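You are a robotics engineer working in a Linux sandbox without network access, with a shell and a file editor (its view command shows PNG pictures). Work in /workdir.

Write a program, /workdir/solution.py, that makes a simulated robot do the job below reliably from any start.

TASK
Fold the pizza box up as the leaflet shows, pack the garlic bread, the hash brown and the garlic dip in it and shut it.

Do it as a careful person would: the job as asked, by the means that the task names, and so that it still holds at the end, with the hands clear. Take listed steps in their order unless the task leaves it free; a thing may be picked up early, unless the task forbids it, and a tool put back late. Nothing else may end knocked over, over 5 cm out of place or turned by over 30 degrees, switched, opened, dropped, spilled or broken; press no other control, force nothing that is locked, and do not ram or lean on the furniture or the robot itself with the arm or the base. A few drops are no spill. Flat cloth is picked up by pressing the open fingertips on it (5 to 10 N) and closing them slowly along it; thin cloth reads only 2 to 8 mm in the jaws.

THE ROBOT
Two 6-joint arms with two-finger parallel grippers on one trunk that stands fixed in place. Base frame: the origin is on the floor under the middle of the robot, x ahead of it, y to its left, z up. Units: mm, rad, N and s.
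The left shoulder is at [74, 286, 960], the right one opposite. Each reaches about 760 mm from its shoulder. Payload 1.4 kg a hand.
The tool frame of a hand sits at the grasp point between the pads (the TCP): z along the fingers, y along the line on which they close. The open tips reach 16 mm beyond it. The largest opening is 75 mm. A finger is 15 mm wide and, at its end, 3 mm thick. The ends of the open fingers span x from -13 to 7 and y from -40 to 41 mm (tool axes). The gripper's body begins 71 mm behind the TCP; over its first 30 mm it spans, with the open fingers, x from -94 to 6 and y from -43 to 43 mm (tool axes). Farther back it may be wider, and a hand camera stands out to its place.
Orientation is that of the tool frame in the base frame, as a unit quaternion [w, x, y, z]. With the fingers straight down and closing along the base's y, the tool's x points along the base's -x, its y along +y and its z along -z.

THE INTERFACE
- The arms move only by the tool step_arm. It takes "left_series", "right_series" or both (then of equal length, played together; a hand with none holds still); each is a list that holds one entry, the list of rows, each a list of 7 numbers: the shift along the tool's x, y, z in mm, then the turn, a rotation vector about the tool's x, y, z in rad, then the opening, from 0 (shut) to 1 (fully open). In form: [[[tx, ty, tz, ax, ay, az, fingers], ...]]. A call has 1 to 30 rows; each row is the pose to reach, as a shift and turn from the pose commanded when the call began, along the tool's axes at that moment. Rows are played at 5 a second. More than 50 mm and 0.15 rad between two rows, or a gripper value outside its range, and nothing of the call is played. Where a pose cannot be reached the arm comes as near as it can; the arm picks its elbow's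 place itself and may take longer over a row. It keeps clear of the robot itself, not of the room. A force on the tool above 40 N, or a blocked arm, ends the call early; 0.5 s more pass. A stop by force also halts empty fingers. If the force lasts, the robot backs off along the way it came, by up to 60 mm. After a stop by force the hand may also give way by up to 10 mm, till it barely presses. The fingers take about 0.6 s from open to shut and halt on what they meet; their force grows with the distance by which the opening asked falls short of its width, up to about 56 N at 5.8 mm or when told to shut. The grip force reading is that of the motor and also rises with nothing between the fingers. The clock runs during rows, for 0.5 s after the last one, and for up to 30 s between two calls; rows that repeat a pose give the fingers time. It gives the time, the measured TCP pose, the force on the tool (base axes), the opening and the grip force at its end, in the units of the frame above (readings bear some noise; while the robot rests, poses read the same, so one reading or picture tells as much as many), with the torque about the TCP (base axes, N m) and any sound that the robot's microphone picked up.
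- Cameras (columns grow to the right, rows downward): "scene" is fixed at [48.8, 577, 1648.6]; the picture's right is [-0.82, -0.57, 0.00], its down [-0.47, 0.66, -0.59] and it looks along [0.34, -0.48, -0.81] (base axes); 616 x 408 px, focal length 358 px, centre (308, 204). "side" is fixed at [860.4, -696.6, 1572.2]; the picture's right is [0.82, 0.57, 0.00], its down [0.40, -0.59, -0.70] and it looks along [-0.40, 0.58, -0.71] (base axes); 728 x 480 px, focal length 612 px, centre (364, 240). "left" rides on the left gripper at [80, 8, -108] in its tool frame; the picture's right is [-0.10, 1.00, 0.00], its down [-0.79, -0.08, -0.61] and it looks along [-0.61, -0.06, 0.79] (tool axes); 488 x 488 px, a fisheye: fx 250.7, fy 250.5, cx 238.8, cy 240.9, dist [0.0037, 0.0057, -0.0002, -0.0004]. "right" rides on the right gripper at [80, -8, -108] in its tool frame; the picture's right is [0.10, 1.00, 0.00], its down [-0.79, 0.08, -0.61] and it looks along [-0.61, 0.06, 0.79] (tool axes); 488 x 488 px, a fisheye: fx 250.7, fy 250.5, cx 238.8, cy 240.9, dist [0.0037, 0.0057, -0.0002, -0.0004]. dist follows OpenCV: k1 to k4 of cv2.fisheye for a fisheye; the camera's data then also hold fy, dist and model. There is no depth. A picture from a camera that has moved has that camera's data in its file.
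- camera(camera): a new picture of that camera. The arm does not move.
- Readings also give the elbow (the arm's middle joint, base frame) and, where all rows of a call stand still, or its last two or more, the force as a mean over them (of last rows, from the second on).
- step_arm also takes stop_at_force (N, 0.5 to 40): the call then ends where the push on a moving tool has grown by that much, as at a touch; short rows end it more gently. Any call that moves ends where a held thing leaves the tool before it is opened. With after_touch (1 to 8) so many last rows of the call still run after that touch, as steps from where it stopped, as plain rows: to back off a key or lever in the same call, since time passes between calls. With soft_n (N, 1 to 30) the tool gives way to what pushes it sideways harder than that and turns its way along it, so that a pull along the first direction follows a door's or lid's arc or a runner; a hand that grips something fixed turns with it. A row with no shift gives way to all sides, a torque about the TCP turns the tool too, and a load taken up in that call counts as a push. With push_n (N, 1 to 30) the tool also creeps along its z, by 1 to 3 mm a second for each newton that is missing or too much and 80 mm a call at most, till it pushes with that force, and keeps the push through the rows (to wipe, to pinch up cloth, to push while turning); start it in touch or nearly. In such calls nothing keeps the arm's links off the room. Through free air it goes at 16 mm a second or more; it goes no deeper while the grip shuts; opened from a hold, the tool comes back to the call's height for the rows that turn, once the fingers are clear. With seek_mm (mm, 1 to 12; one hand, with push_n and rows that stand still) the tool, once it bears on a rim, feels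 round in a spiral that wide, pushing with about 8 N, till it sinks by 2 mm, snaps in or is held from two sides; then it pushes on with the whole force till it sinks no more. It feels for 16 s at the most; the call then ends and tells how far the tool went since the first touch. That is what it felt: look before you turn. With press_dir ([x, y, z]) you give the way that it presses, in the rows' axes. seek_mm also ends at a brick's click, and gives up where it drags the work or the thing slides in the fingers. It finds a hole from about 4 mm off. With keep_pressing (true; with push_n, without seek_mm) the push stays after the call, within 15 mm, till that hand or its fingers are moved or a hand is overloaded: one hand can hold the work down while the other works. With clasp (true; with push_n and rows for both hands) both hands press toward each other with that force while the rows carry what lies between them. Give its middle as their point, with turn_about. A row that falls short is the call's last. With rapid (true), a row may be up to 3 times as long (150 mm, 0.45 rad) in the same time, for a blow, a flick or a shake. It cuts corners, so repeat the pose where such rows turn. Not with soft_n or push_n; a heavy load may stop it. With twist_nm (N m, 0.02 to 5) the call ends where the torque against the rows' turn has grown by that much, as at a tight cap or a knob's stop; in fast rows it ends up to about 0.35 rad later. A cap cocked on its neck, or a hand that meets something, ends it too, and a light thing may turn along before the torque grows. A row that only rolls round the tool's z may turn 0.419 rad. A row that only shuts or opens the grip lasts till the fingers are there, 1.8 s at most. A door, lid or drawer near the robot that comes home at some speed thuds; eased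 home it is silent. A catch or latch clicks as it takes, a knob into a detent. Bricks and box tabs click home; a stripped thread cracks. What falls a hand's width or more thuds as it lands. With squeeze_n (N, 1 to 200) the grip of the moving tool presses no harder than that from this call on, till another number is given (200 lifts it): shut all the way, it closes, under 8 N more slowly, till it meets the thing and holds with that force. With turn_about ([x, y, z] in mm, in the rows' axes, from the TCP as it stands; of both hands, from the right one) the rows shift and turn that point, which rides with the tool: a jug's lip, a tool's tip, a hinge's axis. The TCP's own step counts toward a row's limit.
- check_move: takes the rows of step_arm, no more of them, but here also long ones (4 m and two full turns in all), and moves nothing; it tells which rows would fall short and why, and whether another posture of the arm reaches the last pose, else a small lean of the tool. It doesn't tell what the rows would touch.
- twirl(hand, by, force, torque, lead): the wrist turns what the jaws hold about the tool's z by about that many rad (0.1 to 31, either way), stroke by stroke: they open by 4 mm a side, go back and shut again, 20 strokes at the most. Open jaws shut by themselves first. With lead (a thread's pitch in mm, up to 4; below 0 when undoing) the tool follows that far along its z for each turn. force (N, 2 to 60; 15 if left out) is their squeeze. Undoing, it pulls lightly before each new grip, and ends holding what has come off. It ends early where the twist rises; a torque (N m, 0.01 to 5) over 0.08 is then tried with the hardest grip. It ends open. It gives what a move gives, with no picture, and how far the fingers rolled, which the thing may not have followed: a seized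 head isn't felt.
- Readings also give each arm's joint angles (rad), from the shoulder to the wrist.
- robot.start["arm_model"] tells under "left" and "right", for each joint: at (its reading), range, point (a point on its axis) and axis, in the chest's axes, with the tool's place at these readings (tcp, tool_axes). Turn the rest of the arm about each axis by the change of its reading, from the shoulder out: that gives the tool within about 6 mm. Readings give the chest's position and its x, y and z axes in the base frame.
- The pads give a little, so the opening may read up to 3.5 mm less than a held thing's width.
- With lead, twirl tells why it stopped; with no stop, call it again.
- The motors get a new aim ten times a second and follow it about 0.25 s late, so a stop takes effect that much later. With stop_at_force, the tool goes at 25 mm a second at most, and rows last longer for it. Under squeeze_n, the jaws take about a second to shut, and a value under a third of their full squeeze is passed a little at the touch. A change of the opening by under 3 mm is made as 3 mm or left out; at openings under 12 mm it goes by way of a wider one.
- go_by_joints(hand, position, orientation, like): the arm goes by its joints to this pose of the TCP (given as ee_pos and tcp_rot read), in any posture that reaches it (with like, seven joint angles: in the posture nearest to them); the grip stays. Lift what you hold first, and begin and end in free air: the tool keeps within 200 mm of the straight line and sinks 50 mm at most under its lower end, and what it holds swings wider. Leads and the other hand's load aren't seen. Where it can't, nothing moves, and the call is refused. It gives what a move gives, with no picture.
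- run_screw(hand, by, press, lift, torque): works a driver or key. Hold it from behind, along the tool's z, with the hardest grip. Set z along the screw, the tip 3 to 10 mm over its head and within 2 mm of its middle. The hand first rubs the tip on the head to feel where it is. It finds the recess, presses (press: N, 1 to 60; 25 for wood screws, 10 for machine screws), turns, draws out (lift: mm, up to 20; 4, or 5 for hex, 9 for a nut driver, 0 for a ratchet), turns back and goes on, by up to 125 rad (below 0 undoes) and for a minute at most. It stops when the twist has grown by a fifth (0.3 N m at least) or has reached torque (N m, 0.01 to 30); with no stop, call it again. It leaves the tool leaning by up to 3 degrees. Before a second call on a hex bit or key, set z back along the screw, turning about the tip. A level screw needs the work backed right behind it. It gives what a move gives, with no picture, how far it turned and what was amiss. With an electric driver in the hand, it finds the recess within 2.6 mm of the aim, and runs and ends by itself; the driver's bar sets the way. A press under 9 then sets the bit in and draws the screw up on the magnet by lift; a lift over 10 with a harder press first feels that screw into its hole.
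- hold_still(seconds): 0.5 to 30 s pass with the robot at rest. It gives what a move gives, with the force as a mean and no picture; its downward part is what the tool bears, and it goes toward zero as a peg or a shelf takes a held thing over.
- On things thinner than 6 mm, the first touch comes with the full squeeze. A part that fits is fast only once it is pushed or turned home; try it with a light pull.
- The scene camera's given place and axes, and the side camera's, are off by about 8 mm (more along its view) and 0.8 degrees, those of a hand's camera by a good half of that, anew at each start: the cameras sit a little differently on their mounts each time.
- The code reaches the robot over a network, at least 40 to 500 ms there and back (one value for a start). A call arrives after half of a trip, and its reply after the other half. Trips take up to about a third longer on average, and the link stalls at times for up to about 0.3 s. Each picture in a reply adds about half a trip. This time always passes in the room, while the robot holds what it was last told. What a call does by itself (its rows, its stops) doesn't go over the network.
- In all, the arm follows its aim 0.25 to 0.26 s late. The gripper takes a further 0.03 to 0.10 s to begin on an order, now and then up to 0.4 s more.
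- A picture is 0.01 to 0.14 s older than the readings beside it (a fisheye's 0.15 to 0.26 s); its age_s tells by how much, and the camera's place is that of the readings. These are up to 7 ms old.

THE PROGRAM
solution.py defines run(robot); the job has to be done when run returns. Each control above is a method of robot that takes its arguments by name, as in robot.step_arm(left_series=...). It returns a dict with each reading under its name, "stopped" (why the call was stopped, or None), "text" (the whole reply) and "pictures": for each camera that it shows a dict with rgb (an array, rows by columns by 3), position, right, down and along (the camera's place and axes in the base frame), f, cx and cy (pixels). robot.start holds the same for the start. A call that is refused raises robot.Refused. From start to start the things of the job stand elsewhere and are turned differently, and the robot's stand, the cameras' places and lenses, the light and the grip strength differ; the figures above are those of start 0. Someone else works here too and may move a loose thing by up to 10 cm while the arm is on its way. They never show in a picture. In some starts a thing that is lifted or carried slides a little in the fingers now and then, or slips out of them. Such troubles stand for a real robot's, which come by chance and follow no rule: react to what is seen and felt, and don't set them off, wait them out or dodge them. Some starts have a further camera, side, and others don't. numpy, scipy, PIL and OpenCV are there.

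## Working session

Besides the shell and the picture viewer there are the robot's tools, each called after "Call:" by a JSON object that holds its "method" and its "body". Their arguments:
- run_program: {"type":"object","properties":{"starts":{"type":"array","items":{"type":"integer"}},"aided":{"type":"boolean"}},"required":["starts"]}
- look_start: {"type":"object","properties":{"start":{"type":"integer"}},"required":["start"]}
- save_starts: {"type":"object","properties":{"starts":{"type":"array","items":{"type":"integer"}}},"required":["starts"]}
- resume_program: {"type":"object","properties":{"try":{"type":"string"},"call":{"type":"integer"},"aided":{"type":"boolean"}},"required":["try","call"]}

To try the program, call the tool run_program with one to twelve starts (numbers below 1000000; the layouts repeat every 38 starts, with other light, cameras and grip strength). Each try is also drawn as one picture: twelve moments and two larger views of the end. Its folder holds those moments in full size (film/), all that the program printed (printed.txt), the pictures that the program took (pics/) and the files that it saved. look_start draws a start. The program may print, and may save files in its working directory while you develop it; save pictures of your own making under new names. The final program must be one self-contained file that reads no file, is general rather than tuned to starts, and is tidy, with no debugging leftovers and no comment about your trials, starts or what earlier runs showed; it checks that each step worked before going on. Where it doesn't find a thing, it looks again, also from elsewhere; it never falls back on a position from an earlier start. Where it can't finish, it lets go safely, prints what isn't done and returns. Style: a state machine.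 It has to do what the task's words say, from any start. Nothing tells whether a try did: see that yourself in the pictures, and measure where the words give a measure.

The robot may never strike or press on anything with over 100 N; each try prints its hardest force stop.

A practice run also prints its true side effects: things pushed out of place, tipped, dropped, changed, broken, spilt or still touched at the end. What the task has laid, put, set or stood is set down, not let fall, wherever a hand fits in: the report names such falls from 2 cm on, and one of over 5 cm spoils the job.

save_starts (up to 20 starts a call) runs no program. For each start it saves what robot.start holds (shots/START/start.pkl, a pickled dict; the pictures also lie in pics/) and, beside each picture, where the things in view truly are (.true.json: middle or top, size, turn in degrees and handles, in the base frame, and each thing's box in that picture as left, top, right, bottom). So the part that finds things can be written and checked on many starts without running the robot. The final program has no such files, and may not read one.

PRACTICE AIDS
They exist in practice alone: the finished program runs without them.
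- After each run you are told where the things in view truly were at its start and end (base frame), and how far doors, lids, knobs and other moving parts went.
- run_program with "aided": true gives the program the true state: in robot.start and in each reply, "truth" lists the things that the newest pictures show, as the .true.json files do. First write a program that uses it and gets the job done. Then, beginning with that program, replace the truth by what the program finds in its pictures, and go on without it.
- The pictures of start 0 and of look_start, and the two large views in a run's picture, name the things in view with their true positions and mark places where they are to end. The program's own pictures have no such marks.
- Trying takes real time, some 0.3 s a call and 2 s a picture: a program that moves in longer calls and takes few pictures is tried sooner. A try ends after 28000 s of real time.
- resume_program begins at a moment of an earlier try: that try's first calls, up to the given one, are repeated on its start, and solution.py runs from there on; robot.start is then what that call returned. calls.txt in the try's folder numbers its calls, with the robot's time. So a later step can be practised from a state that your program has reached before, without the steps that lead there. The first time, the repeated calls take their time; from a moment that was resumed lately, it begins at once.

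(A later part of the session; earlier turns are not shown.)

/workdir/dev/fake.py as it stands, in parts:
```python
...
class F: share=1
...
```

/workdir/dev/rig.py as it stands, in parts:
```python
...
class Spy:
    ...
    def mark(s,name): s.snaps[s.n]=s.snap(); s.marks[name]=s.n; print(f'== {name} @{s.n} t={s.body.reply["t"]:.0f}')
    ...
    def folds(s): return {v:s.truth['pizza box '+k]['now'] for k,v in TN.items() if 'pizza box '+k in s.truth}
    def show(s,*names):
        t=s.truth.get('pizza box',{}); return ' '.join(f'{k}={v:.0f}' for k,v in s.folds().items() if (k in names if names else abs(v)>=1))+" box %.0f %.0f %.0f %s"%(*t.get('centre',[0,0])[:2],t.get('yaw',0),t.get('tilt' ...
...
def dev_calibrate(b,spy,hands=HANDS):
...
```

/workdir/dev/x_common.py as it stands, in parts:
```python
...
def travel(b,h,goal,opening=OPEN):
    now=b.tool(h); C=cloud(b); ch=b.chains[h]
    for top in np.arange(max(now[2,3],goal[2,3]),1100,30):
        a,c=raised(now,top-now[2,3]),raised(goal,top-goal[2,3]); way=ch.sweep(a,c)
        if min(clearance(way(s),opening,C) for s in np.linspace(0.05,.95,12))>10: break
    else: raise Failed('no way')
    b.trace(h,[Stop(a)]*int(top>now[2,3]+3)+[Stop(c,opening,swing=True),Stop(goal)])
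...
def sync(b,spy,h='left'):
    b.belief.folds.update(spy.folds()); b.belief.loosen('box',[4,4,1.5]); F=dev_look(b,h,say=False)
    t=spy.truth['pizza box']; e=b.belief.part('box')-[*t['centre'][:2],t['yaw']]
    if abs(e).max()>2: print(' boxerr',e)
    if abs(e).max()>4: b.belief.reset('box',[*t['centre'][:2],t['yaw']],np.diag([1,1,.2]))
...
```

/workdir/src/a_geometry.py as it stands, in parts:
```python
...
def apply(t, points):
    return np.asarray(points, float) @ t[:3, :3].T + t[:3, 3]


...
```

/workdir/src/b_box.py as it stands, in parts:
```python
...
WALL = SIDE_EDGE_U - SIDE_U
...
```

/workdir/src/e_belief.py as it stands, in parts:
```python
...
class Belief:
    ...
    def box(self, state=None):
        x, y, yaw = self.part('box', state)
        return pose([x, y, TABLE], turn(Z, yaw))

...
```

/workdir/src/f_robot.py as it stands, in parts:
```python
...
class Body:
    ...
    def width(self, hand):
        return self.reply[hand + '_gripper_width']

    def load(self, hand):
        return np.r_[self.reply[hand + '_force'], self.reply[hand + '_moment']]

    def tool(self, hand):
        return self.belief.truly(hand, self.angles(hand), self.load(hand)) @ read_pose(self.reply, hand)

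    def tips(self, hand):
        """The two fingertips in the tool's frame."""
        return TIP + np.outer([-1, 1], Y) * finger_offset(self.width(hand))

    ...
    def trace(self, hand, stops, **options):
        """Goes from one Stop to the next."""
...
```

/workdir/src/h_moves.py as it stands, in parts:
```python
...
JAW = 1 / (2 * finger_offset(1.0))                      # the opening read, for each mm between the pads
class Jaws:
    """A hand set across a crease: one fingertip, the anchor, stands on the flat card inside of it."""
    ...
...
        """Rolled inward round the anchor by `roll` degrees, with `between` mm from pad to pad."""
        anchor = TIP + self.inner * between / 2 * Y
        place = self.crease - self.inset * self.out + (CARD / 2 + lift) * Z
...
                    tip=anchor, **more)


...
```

```bash
cd /workdir; cat src/f_robot.py src/g_space.py src/h_moves.py
```

```text
# --------------------------------------------------------------------------
# Moving and looking
# --------------------------------------------------------------------------

class Failed(Exception):
    """A step did not work."""


def at_tip(point, axes, tip=TIP):
    """The tool pose with these axes whose fingertip is at the point."""
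    return pose(np.asarray(point, float) - axes @ tip, axes)


class Stop:
    """A true tool pose on a hand's way.

    The joints are soft, so the command leads by as much as makes the point `tip` exert the force `push`.
    The way there takes `rows` rows or more, of `pace` mm at most; it is straight, or a `swing` of the joints.
    """

    def __init__(self, tool, opening=None, push=(0, 0, 0), tip=TIP, rows=1, pace=46, swing=False):
        self.tool, self.opening, self.push, self.tip = tool, opening, np.asarray(push, float), tip
        self.rows, self.pace, self.swing = rows, pace, swing


def read_pose(reply, hand):
    w, x, y, z = reply[hand + '_tcp_rot']
    return pose(reply[hand + '_ee_pos'], Rotation.from_quat([x, y, z, w]).as_matrix())


class Body:
    """The robot, moved in true places by way of the belief."""

    def __init__(self, robot):
        self.robot, self.reply = robot, robot.start
        start = robot.start
        self.chains = {hand: Chain(start['arm_model'][hand], np.array(start['chest position'])) for hand in HANDS}
        self.belief = Belief(self.chains)
        self.commands = {hand: read_pose(start, hand) for hand in HANDS}
        self.openings = {hand: start[hand + '_gripper_width'] for hand in HANDS}
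        self.mounts = {hand: inverse(self.commands[hand]) @ Picture(start['pictures'][hand]).eye for hand in HANDS}

    def angles(self, hand):
        return np.array(self.reply[hand + '_joint angles'])[JOINTS]

    def width(self, hand):
        return self.reply[hand + '_gripper_width']

    def load(self, hand):
        return np.r_[self.reply[hand + '_force'], self.reply[hand + '_moment']]

    def tool(self, hand):
        return self.belief.truly(hand, self.angles(hand), self.load(hand)) @ read_pose(self.reply, hand)

    def tips(self, hand):
        """The two fingertips in the tool's frame."""
        return TIP + np.outer([-1, 1], Y) * finger_offset(self.width(hand))

    def touched(self, hand, heights):
        """Takes over that a fingertip rests on something; `heights` tells what lies under each."""
        above = apply(self.tool(hand), self.tips(hand))[:, 2] - heights
        k = above.argmin()
        if abs(above[k]) > 5:
            raise Failed(f'the {hand} hand does not rest where it should')
        self.belief.touched(hand, self.angles(hand), self.load(hand),
                            apply(read_pose(self.reply, hand), self.tips(hand)[k]), heights[k])
        return above

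    def play(self, hand, commands, openings, **options):
        """Sends commanded poses, one a row."""
        for first in range(0, len(commands), 30):
            part = slice(first, first + 30)
            steps = [inverse(self.commands[hand]) @ command for command in commands[part]]
            rows = [[*step[:3, 3].tolist(), *rotation_vector(step[:3, :3]).tolist(), float(np.clip(width / OPEN, 0, 1))]
                    for step, width in zip(steps, openings[part])]
            self.reply = self.robot.step_arm(**{hand + '_series': [rows]}, **options)
            self.commands[hand], self.openings[hand] = commands[part][-1], openings[part][-1]
            short = [line for line in self.reply['text'].split('\n') if 'out of reach' in line or 'would meet' in line]
            if self.reply['stopped'] or short:
                self.commands[hand] = read_pose(self.reply, hand)
                raise Failed(f'the {hand} arm stopped: {self.reply["stopped"] or short[0]}')

    def trace(self, hand, stops, **options):
        """Goes from one Stop to the next."""
        chain, commands, openings = self.chains[hand], [self.commands[hand]], [self.openings[hand]]
        for stop in stops:
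            load = np.r_[stop.push, np.cross(stop.tool[:3, :3] @ stop.tip, stop.push) / 1000]
            start, goal = commands[-1], self.belief.order(hand, stop.tool, load)
            way = chain.sweep(start, goal) if stop.swing else lambda share: blend(start, goal, share)
            fine = [way(share) for share in np.linspace(0, 1, 7)]
            longest = (np.array([gap(a, b) for a, b in zip(fine, fine[1:])]) / [stop.pace, 0.14]).max()
            count = max(stop.rows, math.ceil(6 * longest))
            commands += [way((k + 1) / count) for k in range(count)]
            openings += [openings[-1] if stop.opening is None else stop.opening] * count
        self.play(hand, commands[1:], openings[1:], **options)

    def picture(self, camera):
        picture = Picture(self.robot.camera(camera=camera)['pictures'][camera])
        if camera in HANDS:
            picture.angles = self.angles(camera)
        return picture

    def cover_hand(self, hand, picture):
        back = inverse(remounted(self.mounts[hand], self.belief.part(hand)))
        picture.hide([apply(back, hull) for hull in hand_hulls(self.width(hand))[:6]])


# --------------------------------------------------------------------------
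# Room for the hands.  Whatever stands above the table is a cloud of points.
# --------------------------------------------------------------------------

def lattice(xs, ys, zs):
    return np.stack(np.meshgrid(xs, ys, zs), -1).reshape(-1, 3).astype(float)


def post(x, y, radius, low, high):
    return np.array([(x + radius * cosd(a), y + radius * sind(a), z)
                     for a in range(0, 360, 30) for z in np.arange(low, high + 1, 20)])


TRUNK = np.vstack([lattice([172], np.arange(-425, 426, 12), [790, 825, 862]),
                   lattice(np.arange(60, 172, 20), np.arange(-425, 426, 25), [862]),
                   post(60, 300, 48, 860, 1000), post(60, -300, 48, 860, 1000)])


def panel_points(panel, spacing):
    ring = np.vstack([np.linspace(a, b, 1 + math.ceil(np.linalg.norm(b - a) / 5))[:-1]
                      for a, b in zip(panel.hull, np.roll(panel.hull, -1, 0))])
    low, high = panel.hull.min(0), panel.hull.max(0)
    inner = lattice(np.arange(low[0], high[0], spacing), np.arange(low[1], high[1], spacing), [0])[:, :2]
    inner = inner[(inner @ panel.normals.T < panel.offsets - 2).all(1)]
    return np.c_[np.vstack([ring, inner]), np.full(len(ring) + len(inner), CARD / 2)]


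PANEL_POINTS = {name: panel_points(panel, 14) for name, panel in PANELS.items()}


def box_cloud(box, folds, without=()):
    poses = panel_poses(folds)
    cloud = np.vstack([apply(box @ poses[name], PANEL_POINTS[name]) for name in PANELS if name not in without])
    return cloud[cloud[:, 2] > TABLE + CARD]


WRIST_HULL = post(-44, 0, 46, -285, -165)
FINGER_PLANES = [ConvexHull(hull).equations for hull in hand_hulls(0)[2:4]]
BODY_PLANES = [ConvexHull(hull).equations for hull in hand_hulls(0)[4:] + [WRIST_HULL]]
BODY_CORNERS = np.vstack(hand_hulls(0)[4:] + [WRIST_HULL])


def clearance(tool, width, cloud):
    """How far (mm, up to 40) a hand stays from the cloud, and its body from the table."""
    points = apply(inverse(tool), cloud)
    points = points[(np.abs(points - [0, 0, -135]) < [140, 105, 190]).all(1)]
    room = min(40.0, apply(tool, BODY_CORNERS)[:, 2].min() - TABLE - CARD)
    if len(points):
        folded = np.c_[points[:, 0], np.abs(points[:, 1]) - finger_offset(width), points[:, 2]]
        for planes, spots in [(p, folded) for p in FINGER_PLANES] + [(p, points) for p in BODY_PLANES]:
            room = min(room, (spots @ planes[:, :3].T + planes[:, 3]).max(1).min())
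    return room


# --------------------------------------------------------------------------
# Ways of bending a crease with one hand
# --------------------------------------------------------------------------

KEEPS, KEEPS_HELD, SETTING_TIME = 0.5, 0.59, 4.0        # the share of a bend that stays, and after so many s
SLIDES_AT = 55.0                                        # an edge sticks to a pad that it meets more squarely
JAW = 1 / (2 * finger_offset(1.0))                      # the opening read, for each mm between the pads


class Jaws:
    """A hand set across a crease: one fingertip, the anchor, stands on the flat card inside of it."""

    def __init__(self, box, name, along, flip, inset):
        panel = PANELS[name]
        self.axis = box[:3, :3] @ panel.axis
        self.out = np.cross(Z, self.axis)
        self.crease = apply(box, panel.crease.mean(0)) + along * self.axis
        self.axes = tool_axes(-Z, flip * self.axis)
        self.inner = -np.sign(self.axes[:, 1] @ self.out)
        self.inset = inset

    def stop(self, roll, between, lift=0.0, press=0.0, shove=0.0, **more):
        """Rolled inward round the anchor by `roll` degrees, with `between` mm from pad to pad."""
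        anchor = TIP + self.inner * between / 2 * Y
        place = self.crease - self.inset * self.out + (CARD / 2 + lift) * Z
        return Stop(at_tip(place, turn(self.axis, roll) @ self.axes, anchor), push=-press * Z - shove * self.out,
                    tip=anchor, **more)


class Stroke:
    """The anchor holds the card down, the other pad takes the panel's free edge, and the hand rolls."""

    def __init__(self, jaws, length, angle, roll):
        self.jaws, self.flat = jaws, angle < 8
        self.press, self.squeeze = (21.0, 27.0) if self.flat else (15.0, 14.0)
        self.first, second = (-3.0, 2.0) if self.flat else (-1.0, -1.0)
        self.rolls = np.linspace(second, roll, 1 + math.ceil((roll - second) / (5 if self.flat else 7.5)))
        heights = (length * sind(angle - self.first)
                   + jaws.inset * (np.sin(np.radians(self.rolls)) - sind(self.first)))
        leans = np.degrees(np.arcsin((heights / length).clip(-1, 1)))
        leans = np.minimum(90, leans + 3 * (leans - SLIDES_AT).clip(0))
        self.gaps = [jaws.inset * cosd(r) + length * cosd(lean) + CARD / 2 * sind(lean)
                     for r, lean in zip(self.rolls, leans)]
        self.peak = roll + leans[-1]
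        self.wide = min(OPEN / JAW, jaws.inset + length * cosd(angle) + 9)

    def take(self):
        """On a flat panel the pad is first laid to the edge, while the fingertips still slide."""
        stop, first, between, press = self.jaws.stop, self.first, self.gaps[0], self.press
        if self.flat:
            return [stop(first, between + 2, 9, opening=self.wide * JAW), stop(first, between + 2, 5),
                    stop(first, between + 2, 0, 3, rows=2), stop(first, between, 0, 3, opening=between * JAW, rows=2),
                    stop(first, between, 0, press, rows=3), stop(first, between, 0, press, opening=0, rows=2),
                    stop(self.rolls[0], between, 0, press, rows=3)]
        return [stop(first, self.wide, 9, opening=self.wide * JAW), stop(first, self.wide, 0, 3, rows=2),
                stop(first, self.wide, 0, press, rows=2), stop(first, between, 0, press, opening=0, rows=2)]

    def roll(self):
        return [self.jaws.stop(roll, between, 0, self.press) for roll, between in zip(self.rolls, self.gaps)]

    def release(self):
        stop, roll = self.jaws.stop, self.rolls[-1]
        wide = min(OPEN / JAW, self.gaps[-1] + 45)
        return [stop(roll, wide, 0, 13, opening=wide * JAW, rows=2), stop(0.7 * roll, OPEN / JAW, 9, opening=OPEN),
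                stop(0, OPEN / JAW, 10)]


def pinch_tool(box, folds, name, spot, inward, flip):
    """The tool pose with the fingertips on both faces of a panel, at its flat `spot`, pointing `inward`."""
    inward = unit([*inward, 0])
    flat = at_tip([*spot, CARD / 2], tool_axes(inward, flip * np.cross(Z, inward)))
    return box @ panel_poses(folds)[name] @ flat


def backed(tool, distance):
    return tool @ pose([0, 0, -distance])


def raised(tool, height):
    return pose([0, 0, height]) @ tool
```

```bash
cd /workdir; cat dev/mk dev/rig.py dev/x_common.py dev/e15.py dev/e16.py dev/fake.py dev/calls.py dev/lib.py dev/mont.py
```

```text
#!/bin/bash
# dev/mk exp.py [run mark]
cat /workdir/src/*.py /workdir/dev/rig.py /workdir/dev/x_common.py "$1" > /workdir/solution.py
if [ -n "$2" ]; then python3 - "$2" "$3" >> /workdir/solution.py <<'P'
import sys,pickle,base64,zlib,glob
D=pickle.load(open(glob.glob(f'/workdir/runs/{sys.argv[1]}*/log.pkl')[0],'rb')); n=int(sys.argv[2])
print('RESUME=',(n,base64.b64encode(zlib.compress(D['snaps'][n]))))
P
fi


# ---------------- dev rig ----------------
import pickle,os,time
np.set_printoptions(suppress=True,precision=1,linewidth=200)
TN={'left side':'side-','right side':'side+','left front ear':'front ear-','right front ear':'front ear+','left back ear':'back ear-','right back ear':'back ear+','front wall':'front','wall top':'top','inner wall':'inner','back wall':'back','lid':'lid','lid flap':'flap','left lid wing':'wing-','right lid wing':'wing+'}
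class Spy:
    """wraps the robot: logs calls, keeps the truth"""
    def __init__(s,robot):
        s.r=robot; s.start=robot.start; s.Refused=robot.Refused; s.log=[]; s.truth={}; s.note(robot.start); s.n=0; s.body=None; s.snaps={}; s.marks={}
    def snap(s):
        d={k:v for k,v in vars(s.body).items() if k not in('robot','belief','chains','reply')}
        return pickle.dumps(dict(body=d,belief={k:v for k,v in vars(s.body.belief).items() if k!='chains'},reply={k:v for k,v in s.body.reply.items() if k not in('pictures','truth')},truth=s.truth,model=s.model))
    def mark(s,name): s.snaps[s.n]=s.snap(); s.marks[name]=s.n; print(f'== {name} @{s.n} t={s.body.reply["t"]:.0f}')
    def note(s,r):
        for t in r.get('truth') or []: s.truth[t['name']]=t
    def __getattr__(s,name):
        def call(**kw):
            r=getattr(s.r,name)(**kw); s.note(r); s.n+=1
            e=dict(n=s.n,name=name,kw=kw,reply={k:v for k,v in r.items() if k not in('pictures','truth')},true=dict(s.truth))
            if s.body is not None and name=='camera':
                b=s.body; e.update(state=b.belief.state.copy(),cov=b.belief.covariance.astype(np.float32),folds=dict(b.belief.folds),last={k:v for k,v in b.reply.items() if k not in('pictures','truth')})
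            if s.body is not None: e['cmd']=dict(s.body.commands)
            for l in r['text'].split('\n'):
                if any(w in l for w in('click','thud','crack','heard')): print('SOUND',l[:100])
            s.log.append(e); return r
        return call
    def folds(s): return {v:s.truth['pizza box '+k]['now'] for k,v in TN.items() if 'pizza box '+k in s.truth}
    def show(s,*names):
        t=s.truth.get('pizza box',{}); return ' '.join(f'{k}={v:.0f}' for k,v in s.folds().items() if (k in names if names else abs(v)>=1))+" box %.0f %.0f %.0f %s"%(*t.get('centre',[0,0])[:2],t.get('yaw',0),t.get('tilt') or '')
    def save(s): s.snaps[s.n]=s.snap(); pickle.dump(dict(log=s.log,snaps=s.snaps,marks=s.marks,model=s.model),open('log.pkl','wb'))
def dev_look(b,h,loose={},say=True):
    p=b.picture(h); b.cover_hand(h,p); F=b.belief.fit(h,p,p.angles,loose)
    if F.share>0.4: b.belief.accept(F)
    if say or F.share<=0.4: print(' look',h,F.count,'%.2f %.1f'%(F.share,F.surprise),F.change[:3],{k:round(F.folds[k]) for k in loose})
    return F
def dev_calibrate(b,spy,hands=HANDS):
    t=spy.truth['pizza box']; b.belief.reset('box',[*t['centre'][:2],t['yaw']],np.diag([9,9,1.])); B=b.belief.box()
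    park={'left':pose([250,480,960],tool_axes(-Z,-X)),'right':pose([250,-480,960],tool_axes(-Z,-X))}
    b.park=park
    for h in hands:
        foot=b.chains[h].points[0]
        for k,(p,roll,tilt,lean) in enumerate((((30,0,130),0,15,0),((0,-60,110),70,10,15),((0,60,110),-70,10,-15),((90,0,90),0,30,0))):
            p=apply(B,p); out=unit((p-foot)*[1,1,0]); R=tool_axes(turn(np.cross(out,Z),tilt)@turn(out,lean)@-Z,turn(Z,roll)@-out)
            if b.chains[h].slack([at_tip(p,R)])[0]<0.02: print('skip',h,k); continue
            b.trace(h,[Stop(at_tip(p,R),swing=True),Stop(at_tip(p,R))])
            if k==0:
                r=fit_mount(b.picture(h),b.mounts[h]); b.belief.reset(h,*r)
            dev_look(b,h,say=False)
    print('box',b.belief.part('box'),spy.show())
def run(robot):
    spy=Spy(robot)
    if 'RESUME' in globals():
        import base64,zlib
        d=pickle.loads(zlib.decompress(base64.b64decode(RESUME[1]))); spy.n=RESUME[0]; spy.truth={**d['truth'],**spy.truth}; spy.model=d['model']
        b=Body.__new__(Body); vars(b).update(d['body']); b.robot=spy; b.reply=d['reply']
        b.chains={h:Chain(spy.model[h],np.array([0,0,960.])) for h in HANDS}; b.belief=Belief(b.chains); vars(b.belief).update(d['belief'])
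    else: b=Body(spy); spy.model=robot.start['arm_model']
    spy.body=b
    try: experiment(b,spy)
    except Failed as e: print('FAILED',e)
    finally: spy.save()
def cloud(b,without=()): return np.vstack([TRUNK,box_cloud(b.belief.box(),b.belief.folds,without)])
def travel(b,h,goal,opening=OPEN):
    now=b.tool(h); C=cloud(b); ch=b.chains[h]
    for top in np.arange(max(now[2,3],goal[2,3]),1100,30):
        a,c=raised(now,top-now[2,3]),raised(goal,top-goal[2,3]); way=ch.sweep(a,c)
        if min(clearance(way(s),opening,C) for s in np.linspace(0.05,.95,12))>10: break
    else: raise Failed('no way')
    b.trace(h,[Stop(a)]*int(top>now[2,3]+3)+[Stop(c,opening,swing=True),Stop(goal)])
def rate(b,h,tools,widths,C):
    s=b.chains[h].slack(np.array(tools)).min()
    return min(s*100,min(clearance(t,w,C) for t,w in zip(tools,np.broadcast_to(widths,len(tools)))))
def sync(b,spy,h='left'):
    b.belief.folds.update(spy.folds()); b.belief.loosen('box',[4,4,1.5]); F=dev_look(b,h,say=False)
    t=spy.truth['pizza box']; e=b.belief.part('box')-[*t['centre'][:2],t['yaw']]
    if abs(e).max()>2: print(' boxerr',e)
    if abs(e).max()>4: b.belief.reset('box',[*t['centre'][:2],t['yaw']],np.diag([1,1,.2]))
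def ratchet(b,spy,name,strokes,length,names=None,alongs=(0,-30,30),h='left',offset=0,hold=4):
    names=names or [name]; C=cloud(b,[n for n in PANELS if n in names]); B=b.belief.box()
    def score(c):
        J=Jaws(B,name,*c,strokes[-1][0]); T=[J.stop(0,75,70).tool,J.stop(0,75).tool,J.stop(strokes[-1][1],20).tool]
        return rate(b,h,T,[75,75,20],C)-abs(c[0])*.05
    c=max([(a,f) for a in alongs for f in(1,-1)],key=score); print(name,c,'%.0f'%score(c))
    travel(b,h,Jaws(B,name,*c,strokes[0][0]).stop(0,75,70).tool); sync(b,spy); B=b.belief.box(); pre=[]
    ang=sum(spy.folds()[n] for n in names)
    for k,(d,roll) in enumerate(strokes):
        S=Stroke(Jaws(B,name,*c,d),length,ang+offset,roll)
        b.trace(h,pre+S.take(),squeeze_n=14); a0=sum(spy.folds()[n] for n in names); w0=b.width(h)
        b.trace(h,S.roll()+S.roll()[-1:]*(int(hold*5)-3 if k==len(strokes)-1 and hold else 0),squeeze_n=S.squeeze); pre=S.release()
        print(f' take {ang:.0f}/{a0:.0f} w {S.gaps[0]*JAW:.0f}/{w0:.0f} roll {S.peak-offset:.0f} w {S.gaps[-1]*JAW:.0f}/{b.width(h):.0f}',spy.show(*names))
        ang=KEEPS*(S.peak-offset)
    b.trace(h,pre+[S.jaws.stop(0,75,70)]); sync(b,spy); print(' rest',spy.show(*names))
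def ear(b,spy,name,peak=135,h='left',press=0):
    sg=SIGNS[name[-1]]; way=-1 if 'front' in name else 1; side='side'+name[-1]; now=spy.folds()[name]
    def tool(a,f,B,s=86): return pinch_tool(B,{side:s,name:a},name,(sg*126,way*(EAR_V+36)),(-sg,0),f)
    C=cloud(b,[name,side]); B=b.belief.box()
    def score(c): return rate(b,h,[backed(tool(now,c[0],B),70)]+[tool(a,c[0],B) for a in np.linspace(now,c[1],6)],[40]+[5]*6,C)
    for top in (peak,peak-15,100,85,70):
        c=max([(f,top) for f in(1,-1)],key=score)
        if score(c)>4: break
    print(name,c,'%.0f'%score(c)); f=c[0]; s0=spy.folds()[side]
    travel(b,h,backed(tool(now,f,B,s0),70),45); sync(b,spy); B=b.belief.box()
    b.trace(h,[Stop(tool(now,f,B,s0),pace=25),Stop(tool(now,f,B,s0),0),Stop(tool(now,f,B),push=-press*Z,rows=2)],squeeze_n=25); print(' w %.1f'%b.width(h),spy.show(name,side))
    st=[Stop(tool(a,f,B),push=-press*Z) for a in np.linspace(now,top,1+math.ceil((top-now)/7.8))[1:]]
    b.trace(h,st+st[-1:]*15); print(' bent',spy.show(name,side))
    rest=KEEPS_HELD*top
    b.trace(h,[Stop(tool(a,f,B)) for a in np.linspace(top,rest,1+math.ceil((top-rest)/7.8))[1:]]+[Stop(tool(rest,f,B,s0)),Stop(tool(rest,f,B,s0),35),Stop(backed(tool(rest,f,B,s0),70))])
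    sync(b,spy); print(' rest',spy.show(name,side))
def experiment(b,spy):
    dev_calibrate(b,spy,['left']); spy.mark('cal')
    ratchet(b,spy,'side+',[(22,22),(24,42),(18,40)],WALL); spy.mark('side+')
    ratchet(b,spy,'side-',[(22,22),(24,42),(18,40)],WALL); spy.mark('side-')
    ear(b,spy,'front ear+'); spy.mark('e1')
    ear(b,spy,'back ear+',press=3); spy.mark('e2')
def experiment(b,spy):
    dev_calibrate(b,spy,['left']); spy.mark('cal'); h='left'; d=20
    for name,al,fl,sq,press,shove in (('side+',0,1,18,22,9),('side-',30,-1,20,22,0),('side-',30,-1,16,22,11)):
        if spy.folds()[name]>8: break
        B=b.belief.box(); travel(b,h,Jaws(B,name,al,fl,d).stop(0,75,50).tool); sync(b,spy); B=b.belief.box()
        J=Jaws(B,name,al,fl,d); g=d+WALL; st=J.stop
        b.trace(h,[st(-3,g+2,9,opening=75),st(-3,g+2,5),st(-3,g+2,0,4,rows=2)],squeeze_n=14)
        print(name,sq,press,shove,'touch',b.touched(h,TABLE+3*(np.array([-1,1])==J.inner)),b.load(h)[:3])
        def say(r):
            P=apply(b.tool(h),b.tips(h))[::-int(J.inner)]-J.crease; F=b.load(h)[:3]
            print(f'[{r}:{spy.folds()[name]:.0f} g{b.reply["left_gripper_force"]:.0f} A{P[0]@J.out:.1f},{P[0,2]+1.5:.1f} B{P[1]@J.out:.1f},{P[1,2]+1.5:.1f} F{F@J.out:.0f},{F[2]:.0f}]',end='')
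        b.trace(h,[st(-3,g,0,4,opening=g*JAW,rows=2),st(-3,g,0,press,rows=3),st(-3,g,0,press,shove,opening=0,rows=2),st(1,g,0,press,shove,rows=3)]); say(1)
        for r in (1,6,11,16,22):
            b.trace(h,[st(r,g-r*.1,0,press,shove)],squeeze_n=sq); say(r)
            if b.width(h)<g-15: break
        print(); b.trace(h,[st(r,g,0,12,rows=2),st(r,75,9,opening=75,rows=2),st(0,75,30)])
"""dry run of an experiment: a robot that just follows its rows"""
import pickle,sys,json,glob,numpy as np
g={}; exec(compile(open('/workdir/solution.py').read(),'solution.py','exec'),g); globals().update(g)
class Fake:
    class Refused(Exception): pass
    def __init__(s,n):
        s.start=pickle.load(open(f'/workdir/shots/{n}/start.pkl','rb')); L=pickle.load(open('/workdir/dev/layouts.pkl','rb'))[n]
        for k in TN: L.setdefault('pizza box '+k,dict(name='pizza box '+k,now=0.))
        s.start['truth']=list(L.values()); s.r=dict(s.start); s.ch={h:Chain(s.start['arm_model'][h],np.array(s.start['chest position'])) for h in HANDS}
    def step_arm(s,**kw):
        for h in HANDS:
            if h+'_series' in kw:
                rows=np.array(kw[h+'_series'][0]); json.dumps(kw); T0=read_pose(s.r,h); Ts=[T0]+[T0@pose(r[:3],rotation(r[3:6])) for r in rows]
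                assert len(rows)<=30 and all(gap(a,b)[0]<=50 and gap(a,b)[1]<=.15 for a,b in zip(Ts,Ts[1:])),'row too long'
                if s.ch[h].slack(np.array(Ts)).min()<-0.05: print('LIMIT',s.ch[h].slack(np.array(Ts)).min())
                T=Ts[-1]; q=Rotation.from_matrix(T[:3,:3]).as_quat(); a=s.ch[h].solve([T])[0]
                s.r.update({h+'_ee_pos':T[:3,3],h+'_tcp_rot':[q[3],*q[:3]],h+'_gripper_width':rows[-1,6]*75,h+'_joint angles':np.insert(a,2,0),'t':s.r['t']+.2*len(rows)+.8})
        return dict(s.r)
    def hold_still(s,seconds): s.r['t']+=seconds; return dict(s.r)
    def camera(s,camera): s.r['t']+=.6; return dict(s.r)
class F: share=1
g['Body'].touched=lambda *a:0
g['dev_look']=lambda *a,**k:F; g['fit_mount']=lambda *a:(np.zeros(6),np.eye(6))
import os; os.chdir('/tmp'); g['run'](Fake(int(sys.argv[1])))
import sys
exec(open('/workdir/dev/lib.py').read())
D=pickle.load(open(glob.glob(f'/workdir/runs/{sys.argv[1]}*/log.pkl')[0],'rb')); a,z=int(sys.argv[2]),int(sys.argv[3]); h=sys.argv[4] if len(sys.argv)>4 else 'left'
snap=pickle.loads(D['snaps'][min([k for k in D['snaps'] if k>=z] or [max(D['snaps'])])])
ch={k:Chain(D['model'][k],np.array([0,0,960.])) for k in HANDS}; bel=Belief(ch); vars(bel).update(snap['belief'])
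for e in D['log']:
    if a<=e['n']<=z and e['name']!='camera':
        r=e['reply']; ang=np.array(r[h+'_joint angles'])[JOINTS]; ld=np.r_[r[h+'_force'],r[h+'_moment']]
        T=bel.truly(h,ang,ld)@read_pose(r,h); t=e.get('true',{}).get('pizza box'); B=pose([*t['centre'][:2],740],turn(Z,t['yaw'])) if t else bel.box(); T=inverse(B)@T; w=r[h+'_gripper_width']
        print(e['n'],'t%.1f'%r['t'],'tips',apply(T,TIP+Y*finger_offset(w)),apply(T,TIP-Y*finger_offset(w)),'z',np.round(T[:3,2],2).tolist(),'w',w,'g',r[h+'_gripper_force'],'F',ld[:3]@B[:3,:3],t and (t['centre'][:2],t['yaw']),r['stopped'] or '')
import glob,json,pickle,sys,time
for f in sorted(glob.glob('/workdir/src/*.py')): exec(compile(open(f).read(),f,'exec'))
np.set_printoptions(suppress=True,precision=1,linewidth=200)
def load(f):
    d=json.load(open(f[:-3]+'json')); d['rgb']=cv2.imread(f)[...,::-1]; return Picture(d)
def overlay(pic,eye,folds,s=2,gain=1.0,extra=None):
    I=cv2.resize((255*(pic.rgb[...,::-1]/255)**(1/gain)).astype(np.uint8),None,fx=s,fy=s,interpolation=cv2.INTER_CUBIC)
    L=Lines(pic,eye,folds)
    for p,k in zip(L.pixels,L.kinds): cv2.circle(I,tuple(int(v) for v in ((p+.5)*s-.5)*8),8,[(0,0,255),(0,255,0),(255,0,0)][k],-1,cv2.LINE_AA,3)
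    for c in cv2.findContours(cv2.resize(pic.usable,None,fx=s,fy=s),cv2.RETR_LIST,cv2.CHAIN_APPROX_NONE)[0]: cv2.polylines(I,[c],True,(0,255,255),1)
    return I
def grid(ims,cols):
    w=max(i.shape[1] for i in ims);h=max(i.shape[0] for i in ims); M=np.zeros((h*((len(ims)+cols-1)//cols),w*cols,3),np.uint8)
    for k,i in enumerate(ims): M[(k//cols)*h:(k//cols)*h+i.shape[0],(k%cols)*w:(k%cols)*w+i.shape[1]]=i
    return M
def topview(pic,eye,u0,v0,w,h,s,z=3):
    u,v=np.meshgrid(np.arange(int(w*s))/s+u0,np.arange(int(h*s))/s+v0)
    q=pic.project(apply(inverse(eye),np.stack([u,v,0*u+z],-1))).astype(np.float32)
    return cv2.remap(pic.rgb[...,::-1].copy(),q[...,0],q[...,1],cv2.INTER_CUBIC),pic.sees(q)
exec(open('/workdir/dev/rig.py').read())
def true_box(truth):
    """box pose averaged over the flat panels' centres"""
    t={x['name']:x for x in truth}; b=t['pizza box']
    return pose([*b['centre'][:2],740],turn(Z,b['yaw']))
import sys,glob
from PIL import Image, ImageDraw
def mont(files,out,cols=3,scale=1.0,gain=1.0,crop=None):
    ims=[Image.open(f).convert('RGB') for f in files]
    if crop: ims=[i.crop(crop) for i in ims]
    if gain!=1: ims=[i.point(lambda v:int(255*(v/255)**(1/gain))) for i in ims]
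    ims=[i.resize((int(i.width*scale),int(i.height*scale)),Image.LANCZOS) for i in ims]
    w=max(i.width for i in ims);h=max(i.height for i in ims)
    M=Image.new('RGB',(w*min(cols,len(ims)),h*((len(ims)+cols-1)//cols)))
    for k,(i,f) in enumerate(zip(ims,files)):
        ImageDraw.Draw(i).text((3,3),f.split('/')[-1],fill='red'); M.paste(i,((k%cols)*w,(k//cols)*h))
    M.save(out)
if __name__=='__main__':
    import argparse
    a=argparse.ArgumentParser(); a.add_argument('files',nargs='+'); a.add_argument('-o',default='view/a.png'); a.add_argument('-c',type=int,default=3); a.add_argument('-s',type=float,default=1); a.add_argument('-g',type=float,default=1); a.add_argument('--crop',type=int,nargs=4)
    a=a.parse_args(); mont(a.files,a.o,a.c,a.s,a.g,a.crop)
```

View /workdir/start0/pics/000_side.png

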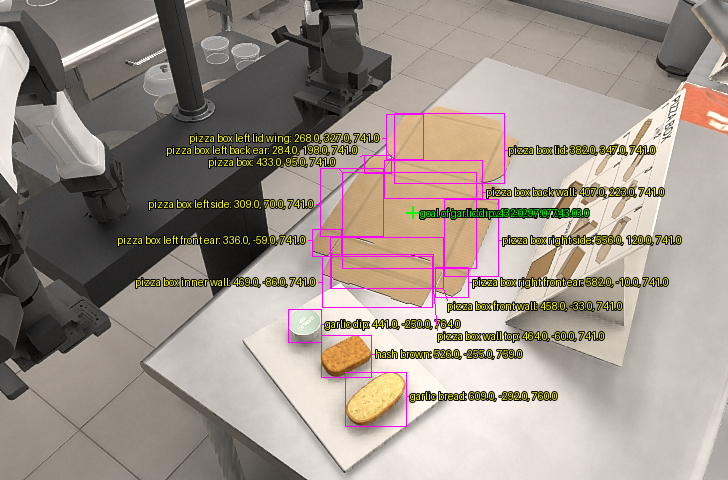

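View /workdir/start0/pics/000_scene.png

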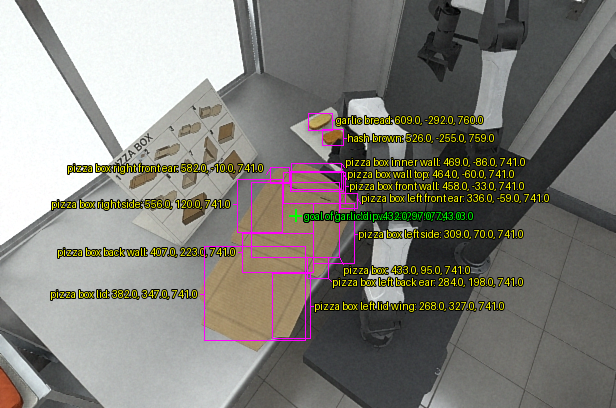

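```bash
cd /workdir; cat > dev/e17.py <<'E'
def experiment(b,spy):
    dev_calibrate(b,spy,['left']); spy.mark('cal'); h='left'; d=23
    for name,al,fl,press in (('side+',0,1,22),('side-',30,-1,16)):
        B=b.belief.box(); travel(b,h,Jaws(B,name,al,fl,d).stop(0,75,50).tool); sync(b,spy); B=b.belief.box()
        J=Jaws(B,name,al,fl,d); g=d+WALL; st=J.stop
        def say(r):
            P=apply(b.tool(h),b.tips(h))[::-int(J.inner)]-J.crease; F=b.load(h)[:3]
            print(f'[{r}:{spy.folds()[name]:.0f} w{b.width(h):.1f} g{b.reply["left_gripper_force"]:.0f} A{P[0]@J.out:.1f},{P[0,2]+1.5:.1f} B{P[1]@J.out:.1f},{P[1,2]+1.5:.1f} F{F@J.out:.0f},{F[2]:.0f}]',end='')
        b.trace(h,[st(-3,77,9,opening=75),st(-3,77,5),st(-3,77,0,4,rows=2),st(-3,77,0,press,rows=3)],squeeze_n=45); say('p')
        press+=28-b.load(h)[2]
        w=g-5; J.inset=d-2
        b.trace(h,[st(-3,w+3,0,press,opening=w*JAW,rows=3)]); say('c')
        rows=[]
        for k,r in enumerate((0,3,6,9,12,15,18,21,24,27)):
            if k in(0,3,5,7): w-=3.2
            J.inset=w+3-WALL
            rows.append(st(r,w+3,0,press,opening=w*JAW))
            if name=='side-' and k%2==1 or k==9: b.trace(h,rows); rows=[]; say(r)
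        b.trace(h,[st(r,w+3,0,12,rows=2,opening=75),st(r*.7,77,9,rows=2),st(0,75,30)]); sync(b,spy); print('\nrest',spy.show(name))
E
dev/mk dev/e17.py; python3 dev/fake.py 17 | tail -5 | cut -c1-200
```

```text
== cal @5 t=12
[p:0 w75.0 g0 A-6.7,-17.8 B70.5,-17.0 F-1,-0][c:0 w64.3 g0 A13.6,-39.7 B79.6,-34.5 F-1,-0][27:0 w51.8 g0 A-147.4,-39.8 B-94.4,-43.3 F-1,-0]
rest side+=0 box 364 249 -5 
[p:0 w75.0 g0 A0.8,-6.1 B78.0,-2.7 F1,-0][c:0 w64.3 g0 A42.8,-13.9 B107.8,-1.2 F1,-0][3:0 w61.2 g0 A15.9,-11.1 B77.9,0.1 F1,-0][9:0 w58.1 g0 A-12.0,-11.3 B47.0,-1.5 F1,-0][15:0 w55.0 g0 A-40.0,-14.4 B
rest side-=0 box 364 249 -5 
```

```bash
cd /workdir; sed -i 's/press+=28-b.load(h)\[2\]/press+=np.clip(28-b.load(h)[2],-7,7)/' dev/e17.py; dev/mk dev/e17.py; python3 dev/fake.py 17 | tail -1 | cut -c1-200
```

```text
rest side-=0 box 364 249 -5 
```

Call:
{"method": "run_program", "body": {"starts": [17,35,55], "aided": true}}

```text
start 17: the program ran to its end; ended at 41 s after 27 calls; force stops 0; side effects: none; picture: runs/024_start17/film.png
truly, at the start (base frame, mm): pizza box middle [364.0, 249.0, 741.0], turned -5.0 degrees; garlic bread middle [362.0, -241.0, 760.0], turned -176.0 degrees; pizza box inside top [364.0, 250.0, 743.0], turned -5.0 degrees; hash brown middle [372.0, -151.0, 759.0], turned 174.0 degrees; garlic dip middle [353.0, -68.0, 764.0], turned -168.0 degrees; order board middle [362.0, -156.0, 745.0], turned 180.0 degrees; pizza box inner wall middle [347.0, 65.0, 741.0], turned to 0.0 degrees (shut 90.0, open 0.0); pizza box left front ear middle [227.0, 128.0, 741.0], turned to 0.0 degrees (shut 90.0, open 0.0); pizza box wall top middle [349.0, 91.0, 741.0], turned to -0.0 degrees (shut 90.0, open 0.0); pizza box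 front wall middle [352.0, 119.0, 741.0], turned to -0.0 degrees (shut 90.0, open 0.0); pizza box left side middle [238.0, 260.0, 741.0], turned to 0.0 degrees (shut 90.0, open 0.0); pizza box right front ear middle [477.0, 105.0, 741.0], turned to -0.0 degrees (shut 90.0, open 0.0); pizza box right side middle [489.0, 237.0, 741.0], turned to 0.0 degrees (shut 90.0, open 0.0); pizza box left back ear middle [250.0, 390.0, 741.0], turned to 0.0 degrees (shut 90.0, open 0.0); pizza box back wall middle [375.0, 379.0, 741.0], turned to -0.0 degrees (shut 90.0, open 0.0); pizza box right back ear middle [500.0, 367.0, 741.0], turned to 0.0 degrees (shut 90.0, open 0.0)
truly, at the end (base frame, mm): pizza box middle [363.0, 250.0, 741.0], turned -5.0 degrees; garlic bread middle [362.0, -241.0, 760.0], turned -176.0 degrees; pizza box inside top [363.0, 252.0, 743.0], turned -5.0 degrees; hash brown middle [372.0, -151.0, 759.0], turned 174.0 degrees; garlic dip middle [353.0, -68.0, 764.0], turned -168.0 degrees; pizza box left side middle [238.0, 262.0, 742.0], turned to 0.4 degrees (shut 90.0, open 0.0); pizza box left back ear middle [250.0, 392.0, 742.0], turned to 0.1 degrees (shut 90.0, open 0.0); pizza box back wall middle [375.0, 381.0, 742.0], turned to 0.1 degrees (shut 90.0, open 0.0); pizza box left front ear middle [226.0, 130.0, 742.0], turned to 0.1 degrees (shut 90.0, open 0.0); pizza box front wall middle [351.0, 120.0, 742.0], turned to 1.0 degrees (shut 90.0, open 0.0); order board middle [362.0, -156.0, 745.0], turned 180.0 degrees; pizza box left lid wing middle [272.0, 520.0, 742.0], turned to 0.0 degrees (shut 90.0, open 0.0); pizza box wall top middle [349.0, 93.0, 742.0], turned to -0.0 degrees (shut 90.0, open 0.0); pizza box inner wall middle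 [346.0, 66.0, 743.0], turned to -0.0 degrees (shut 90.0, open 0.0); pizza box right side middle [488.0, 239.0, 742.0], turned to 0.3 degrees (shut 90.0, open 0.0); pizza box lid middle [387.0, 505.0, 742.0], turned to -0.2 degrees (shut 90.0, open 0.0)
truly, parts that move: pizza box inner wall turns from 90 (shut) to 0 (open) degrees: 0 at the start, 0 to 0 on the way, -0 at the end; pizza box left front ear turns from 90 (shut) to 0 (open) degrees: 0 at the start, 0 to 0.1 on the way, 0.1 at the end; pizza box wall top turns from 90 (shut) to 0 (open) degrees: -0 at the start, -0 to -0 on the way, -0 at the end; pizza box front wall turns from 90 (shut) to 0 (open) degrees: -0 at the start, -0 to 1.1 on the way, 1 at the end; pizza box left side turns from 90 (shut) to 0 (open) degrees: 0 at the start, 0 to 8.3 on the way, 0.4 at the end; pizza box right front ear turns from 90 (shut) to 0 (open) degrees: -0 at the start, -0 to 0.1 on the way, 0.1 at the end; pizza box right side turns from 90 (shut) to 0 (open) degrees: 0 at the start, 0 to 0.3 on the way, 0.3 at the end; pizza box left back ear turns from 90 (shut) to 0 (open) degrees: 0 at the start, 0 to 0.1 on the way, 0.1 at the end
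box [364.2 249.4  -5.1]  box 364 249 -5 
== cal @9 t=13
[p:0 w74.1 g0 A-22.9,5.9 B53.3,1.8 F-7,28][c:0 w65.0 g10 A-16.6,4.8 B50.3,2.1 F-1,27][27:0 w50.7 g0 A-11.3,3.0 B35.6,25.9 F-0,24]
rest side+=0 box 364 249 -5 
 boxerr [ 1.7  3.  -0.1]
[p:0 w74.6 g0 A-18.4,2.9 B58.4,0.2 F2,22][c:0 w64.7 g4 A-15.9,2.8 B50.7,0.1 F-1,19][3:8 w64.0 g15 A-15.5,3.1 B50.2,7.1 F2,22][9:0 w57.5 g0 A-12.9,3.5 B45.6,12.4 F-0,24][15:0 w54.0 g0 A-11.0,3.7 B42.8,17.7 F1,26][21:0 w50.1 g0 A-8.5,3.9 B39.7,22.2 F-1,32][27:0 w49.8 g0 A-9.1,4.3 B36.8,27.1 F-1,30] boxerr [ 1.   3.5 -0.3]

rest side-=0 box 363 250 -5

start 35: the program ran to its end; ended at 24 s after 14 calls; force stops 1, the hardest at 40 N; side effects: order box is still touched; picture: runs/024_start35/film.png
truly, at the start (base frame, mm): pizza box middle [405.0, 235.0, 741.0], turned -11.0 degrees; garlic bread middle [444.0, -226.0, 760.0], turned -170.0 degrees; pizza box inside top [406.0, 237.0, 743.0], turned -11.0 degrees; hash brown middle [444.0, -136.0, 759.0], turned -180.0 degrees; garlic dip middle [415.0, -56.0, 764.0], turned -162.0 degrees; pizza box left front ear middle [257.0, 129.0, 741.0], turned to -0.0 degrees (shut 90.0, open 0.0); pizza box front wall middle [380.0, 107.0, 741.0], turned to -0.0 degrees (shut 90.0, open 0.0); pizza box wall top middle [375.0, 80.0, 741.0], turned to 0.0 degrees (shut 90.0, open 0.0); pizza box inner wall middle [370.0, 53.0, 741.0], turned to 0.0 degrees (shut 90.0, open 0.0); pizza box left side middle [282.0, 259.0, 741.0], turned to 0.0 degrees (shut 90.0, open 0.0); pizza box right front ear middle [503.0, 81.0, 741.0], turned to -0.0 degrees (shut 90.0, open 0.0); order board middle [435.0, -142.0, 745.0], turned -174.0 degrees; pizza box right side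 middle [529.0, 211.0, 741.0], turned to 0.0 degrees (shut 90.0, open 0.0); pizza box left back ear middle [307.0, 387.0, 741.0], turned to 0.0 degrees (shut 90.0, open 0.0); pizza box back wall middle [431.0, 363.0, 741.0], turned to -0.0 degrees (shut 90.0, open 0.0); pizza box right back ear middle [554.0, 339.0, 741.0], turned to 0.0 degrees (shut 90.0, open 0.0)
truly, at the end (base frame, mm): pizza box middle [406.0, 235.0, 741.0], turned -11.0 degrees; garlic bread middle [444.0, -226.0, 760.0], turned -170.0 degrees; pizza box inside top [406.0, 237.0, 743.0], turned -11.0 degrees; hash brown middle [444.0, -136.0, 759.0], turned -180.0 degrees; garlic dip middle [415.0, -56.0, 764.0], turned -162.0 degrees; pizza box right side middle [529.0, 211.0, 742.0], turned to 0.2 degrees (shut 90.0, open 0.0); pizza box right back ear middle [554.0, 339.0, 742.0], turned to 0.2 degrees (shut 90.0, open 0.0); pizza box right front ear middle [504.0, 81.0, 742.0], turned to 0.0 degrees (shut 90.0, open 0.0); pizza box back wall middle [431.0, 364.0, 742.0], turned to 0.1 degrees (shut 90.0, open 0.0); pizza box front wall middle [381.0, 107.0, 742.0], turned to 0.4 degrees (shut 90.0, open 0.0); pizza box wall top middle [375.0, 80.0, 742.0], turned to -0.0 degrees (shut 90.0, open 0.0); pizza box inner wall middle [370.0, 54.0, 742.0], turned to -0.0 degrees (shut 90.0, open 0.0); pizza box left side middle [282.0, 259.0, 742.0], turned to 0.0 degrees (shut 90.0, open 0.0); pizza box right lid wing middle [569.0, 468.0, 742.0], turned to 0.0 degrees (shut 90.0, open 0.0); pizza box leaflet middle [772.0, 138.0, 873.0], turned -80.0 degrees; pizza box left back ear middle [307.0, 387.0, 742.0], turned to 0.1 degrees (shut 90.0, open 0.0)
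truly, parts that move: pizza box left front ear turns from 90 (shut) to 0 (open) degrees: -0 at the start, -0 to -0 on the way, -0 at the end; pizza box front wall turns from 90 (shut) to 0 (open) degrees: -0 at the start, -0 to 0.5 on the way, 0.4 at the end; pizza box wall top turns from 90 (shut) to 0 (open) degrees: 0 at the start, 0 to 0 on the way, -0 at the end; pizza box inner wall turns from 90 (shut) to 0 (open) degrees: 0 at the start, 0 to 0 on the way, -0 at the end; pizza box left side turns from 90 (shut) to 0 (open) degrees: 0 at the start, 0 to 0 on the way, 0 at the end; pizza box right front ear turns from 90 (shut) to 0 (open) degrees: -0 at the start, -0 to -0 on the way, 0 at the end; pizza box right side turns from 90 (shut) to 0 (open) degrees: 0 at the start, 0 to 0.3 on the way, 0.2 at the end; pizza box left back ear turns from 90 (shut) to 0 (open) degrees: 0 at the start, 0 to 0.1 on the way, 0.1 at the end
box [403.9 235.3 -11. ]  box 405 235 -11 
== cal @9 t=14
[p:0 w74.2 g0 A-21.2,5.7 B55.2,2.4 F-7,29][c:0 w64.7 g1 A-16.7,4.8 B49.9,2.3 F0,26]FAILED the left arm stopped: stopped in row 6 (left hand): the force on the tool passed its limit at 40 N (the readings are from after the stop); the commanded pose is now the measured one

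start 55: the program ran to its end; ended at 41 s after 21 calls; force stops 1, the hardest at 40 N; side effects: order box is still touched; order box left side is still touched; picture: runs/024_start55/film.png
truly, at the start (base frame, mm): pizza box middle [364.0, 249.0, 741.0], turned -5.0 degrees; garlic bread middle [362.0, -241.0, 760.0], turned -176.0 degrees; pizza box inside top [364.0, 250.0, 743.0], turned -5.0 degrees; hash brown middle [372.0, -151.0, 759.0], turned 174.0 degrees; garlic dip middle [353.0, -68.0, 764.0], turned -168.0 degrees; pizza box front wall middle [352.0, 119.0, 741.0], turned to -0.0 degrees (shut 90.0, open 0.0); pizza box wall top middle [349.0, 91.0, 741.0], turned to -0.0 degrees (shut 90.0, open 0.0); pizza box inner wall middle [347.0, 65.0, 741.0], turned to 0.0 degrees (shut 90.0, open 0.0); order board middle [362.0, -156.0, 745.0], turned 180.0 degrees; pizza box left front ear middle [227.0, 128.0, 741.0], turned to 0.0 degrees (shut 90.0, open 0.0); pizza box right front ear middle [477.0, 105.0, 741.0], turned to -0.0 degrees (shut 90.0, open 0.0); pizza box left side middle [238.0, 260.0, 741.0], turned to 0.0 degrees (shut 90.0, open 0.0); pizza box right side middle [489.0, 237.0, 741.0], turned to 0.0 degrees (shut 90.0, open 0.0); pizza box back wall middle [375.0, 379.0, 741.0], turned to -0.0 degrees (shut 90.0, open 0.0); pizza box left back ear middle [250.0, 390.0, 741.0], turned to 0.0 degrees (shut 90.0, open 0.0); pizza box right back ear middle [500.0, 367.0, 741.0], turned to 0.0 degrees (shut 90.0, open 0.0)
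truly, at the end (base frame, mm): pizza box middle [363.0, 247.0, 741.0], turned -5.0 degrees; garlic bread middle [362.0, -241.0, 760.0], turned -176.0 degrees; pizza box inside top [363.0, 249.0, 743.0], turned -5.0 degrees; hash brown middle [372.0, -151.0, 759.0], turned 174.0 degrees; garlic dip middle [353.0, -68.0, 764.0], turned -168.0 degrees; pizza box left side middle [238.0, 258.0, 742.0], turned to 1.5 degrees (shut 90.0, open 0.0); pizza box left back ear middle [249.0, 388.0, 742.0], turned to 0.1 degrees (shut 90.0, open 0.0); pizza box back wall middle [374.0, 378.0, 742.0], turned to 0.1 degrees (shut 90.0, open 0.0); pizza box left front ear middle [226.0, 126.0, 742.0], turned to 0.1 degrees (shut 90.0, open 0.0); pizza box front wall middle [352.0, 117.0, 742.0], turned to 0.5 degrees (shut 90.0, open 0.0); order board middle [362.0, -156.0, 745.0], turned 180.0 degrees; pizza box wall top middle [349.0, 90.0, 742.0], turned to -0.0 degrees (shut 90.0, open 0.0); pizza box left lid wing middle [270.0, 516.0, 742.0], turned to 0.0 degrees (shut 90.0, open 0.0); pizza box right side middle [488.0, 236.0, 742.0], turned to 0.3 degrees (shut 90.0, open 0.0); pizza box inner wall middle [347.0, 63.0, 742.0], turned to -0.0 degrees (shut 90.0, open 0.0); pizza box lid middle [385.0, 503.0, 742.0], turned to -0.1 degrees (shut 90.0, open 0.0)
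truly, parts that move: pizza box front wall turns from 90 (shut) to 0 (open) degrees: -0 at the start, -0 to 0.5 on the way, 0.5 at the end; pizza box wall top turns from 90 (shut) to 0 (open) degrees: -0 at the start, -0 to -0 on the way, -0 at the end; pizza box inner wall turns from 90 (shut) to 0 (open) degrees: 0 at the start, 0 to 0 on the way, -0 at the end; pizza box left front ear turns from 90 (shut) to 0 (open) degrees: 0 at the start, 0 to 0.1 on the way, 0.1 at the end; pizza box right front ear turns from 90 (shut) to 0 (open) degrees: -0 at the start, -0 to 0.1 on the way, 0.1 at the end; pizza box left side turns from 90 (shut) to 0 (open) degrees: 0 at the start, 0 to 1.5 on the way, 1.5 at the end; pizza box right side turns from 90 (shut) to 0 (open) degrees: 0 at the start, 0 to 0.3 on the way, 0.3 at the end; pizza box back wall turns from 90 (shut) to 0 (open) degrees: -0 at the start, -0 to 0.1 on the way, 0.1 at the end
box [364.  249.3  -5. ]  box 364 249 -5 
== cal @9 t=16
[p:0 w74.2 g0 A-23.1,6.1 B53.2,2.2 F-9,29][c:0 w64.4 g0 A-13.5,4.9 B52.8,2.9 F2,26][27:0 w50.4 g0 A-11.7,3.5 B35.1,25.9 F-1,26]
rest side+=0 box 365 249 -5 
 boxerr [0.9 2.5 0.1]
[p:0 w75.0 g0 A-20.5,4.0 B56.7,0.4 F1,24][c:0 w67.2 g16 A-14.5,2.6 B54.7,0.5 F2,26]FAILED the left arm stopped: stopped in row 2 (left hand): the force on the tool passed its limit at 40 N (the readings are from after the stop); the commanded pose is now the measured one
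```

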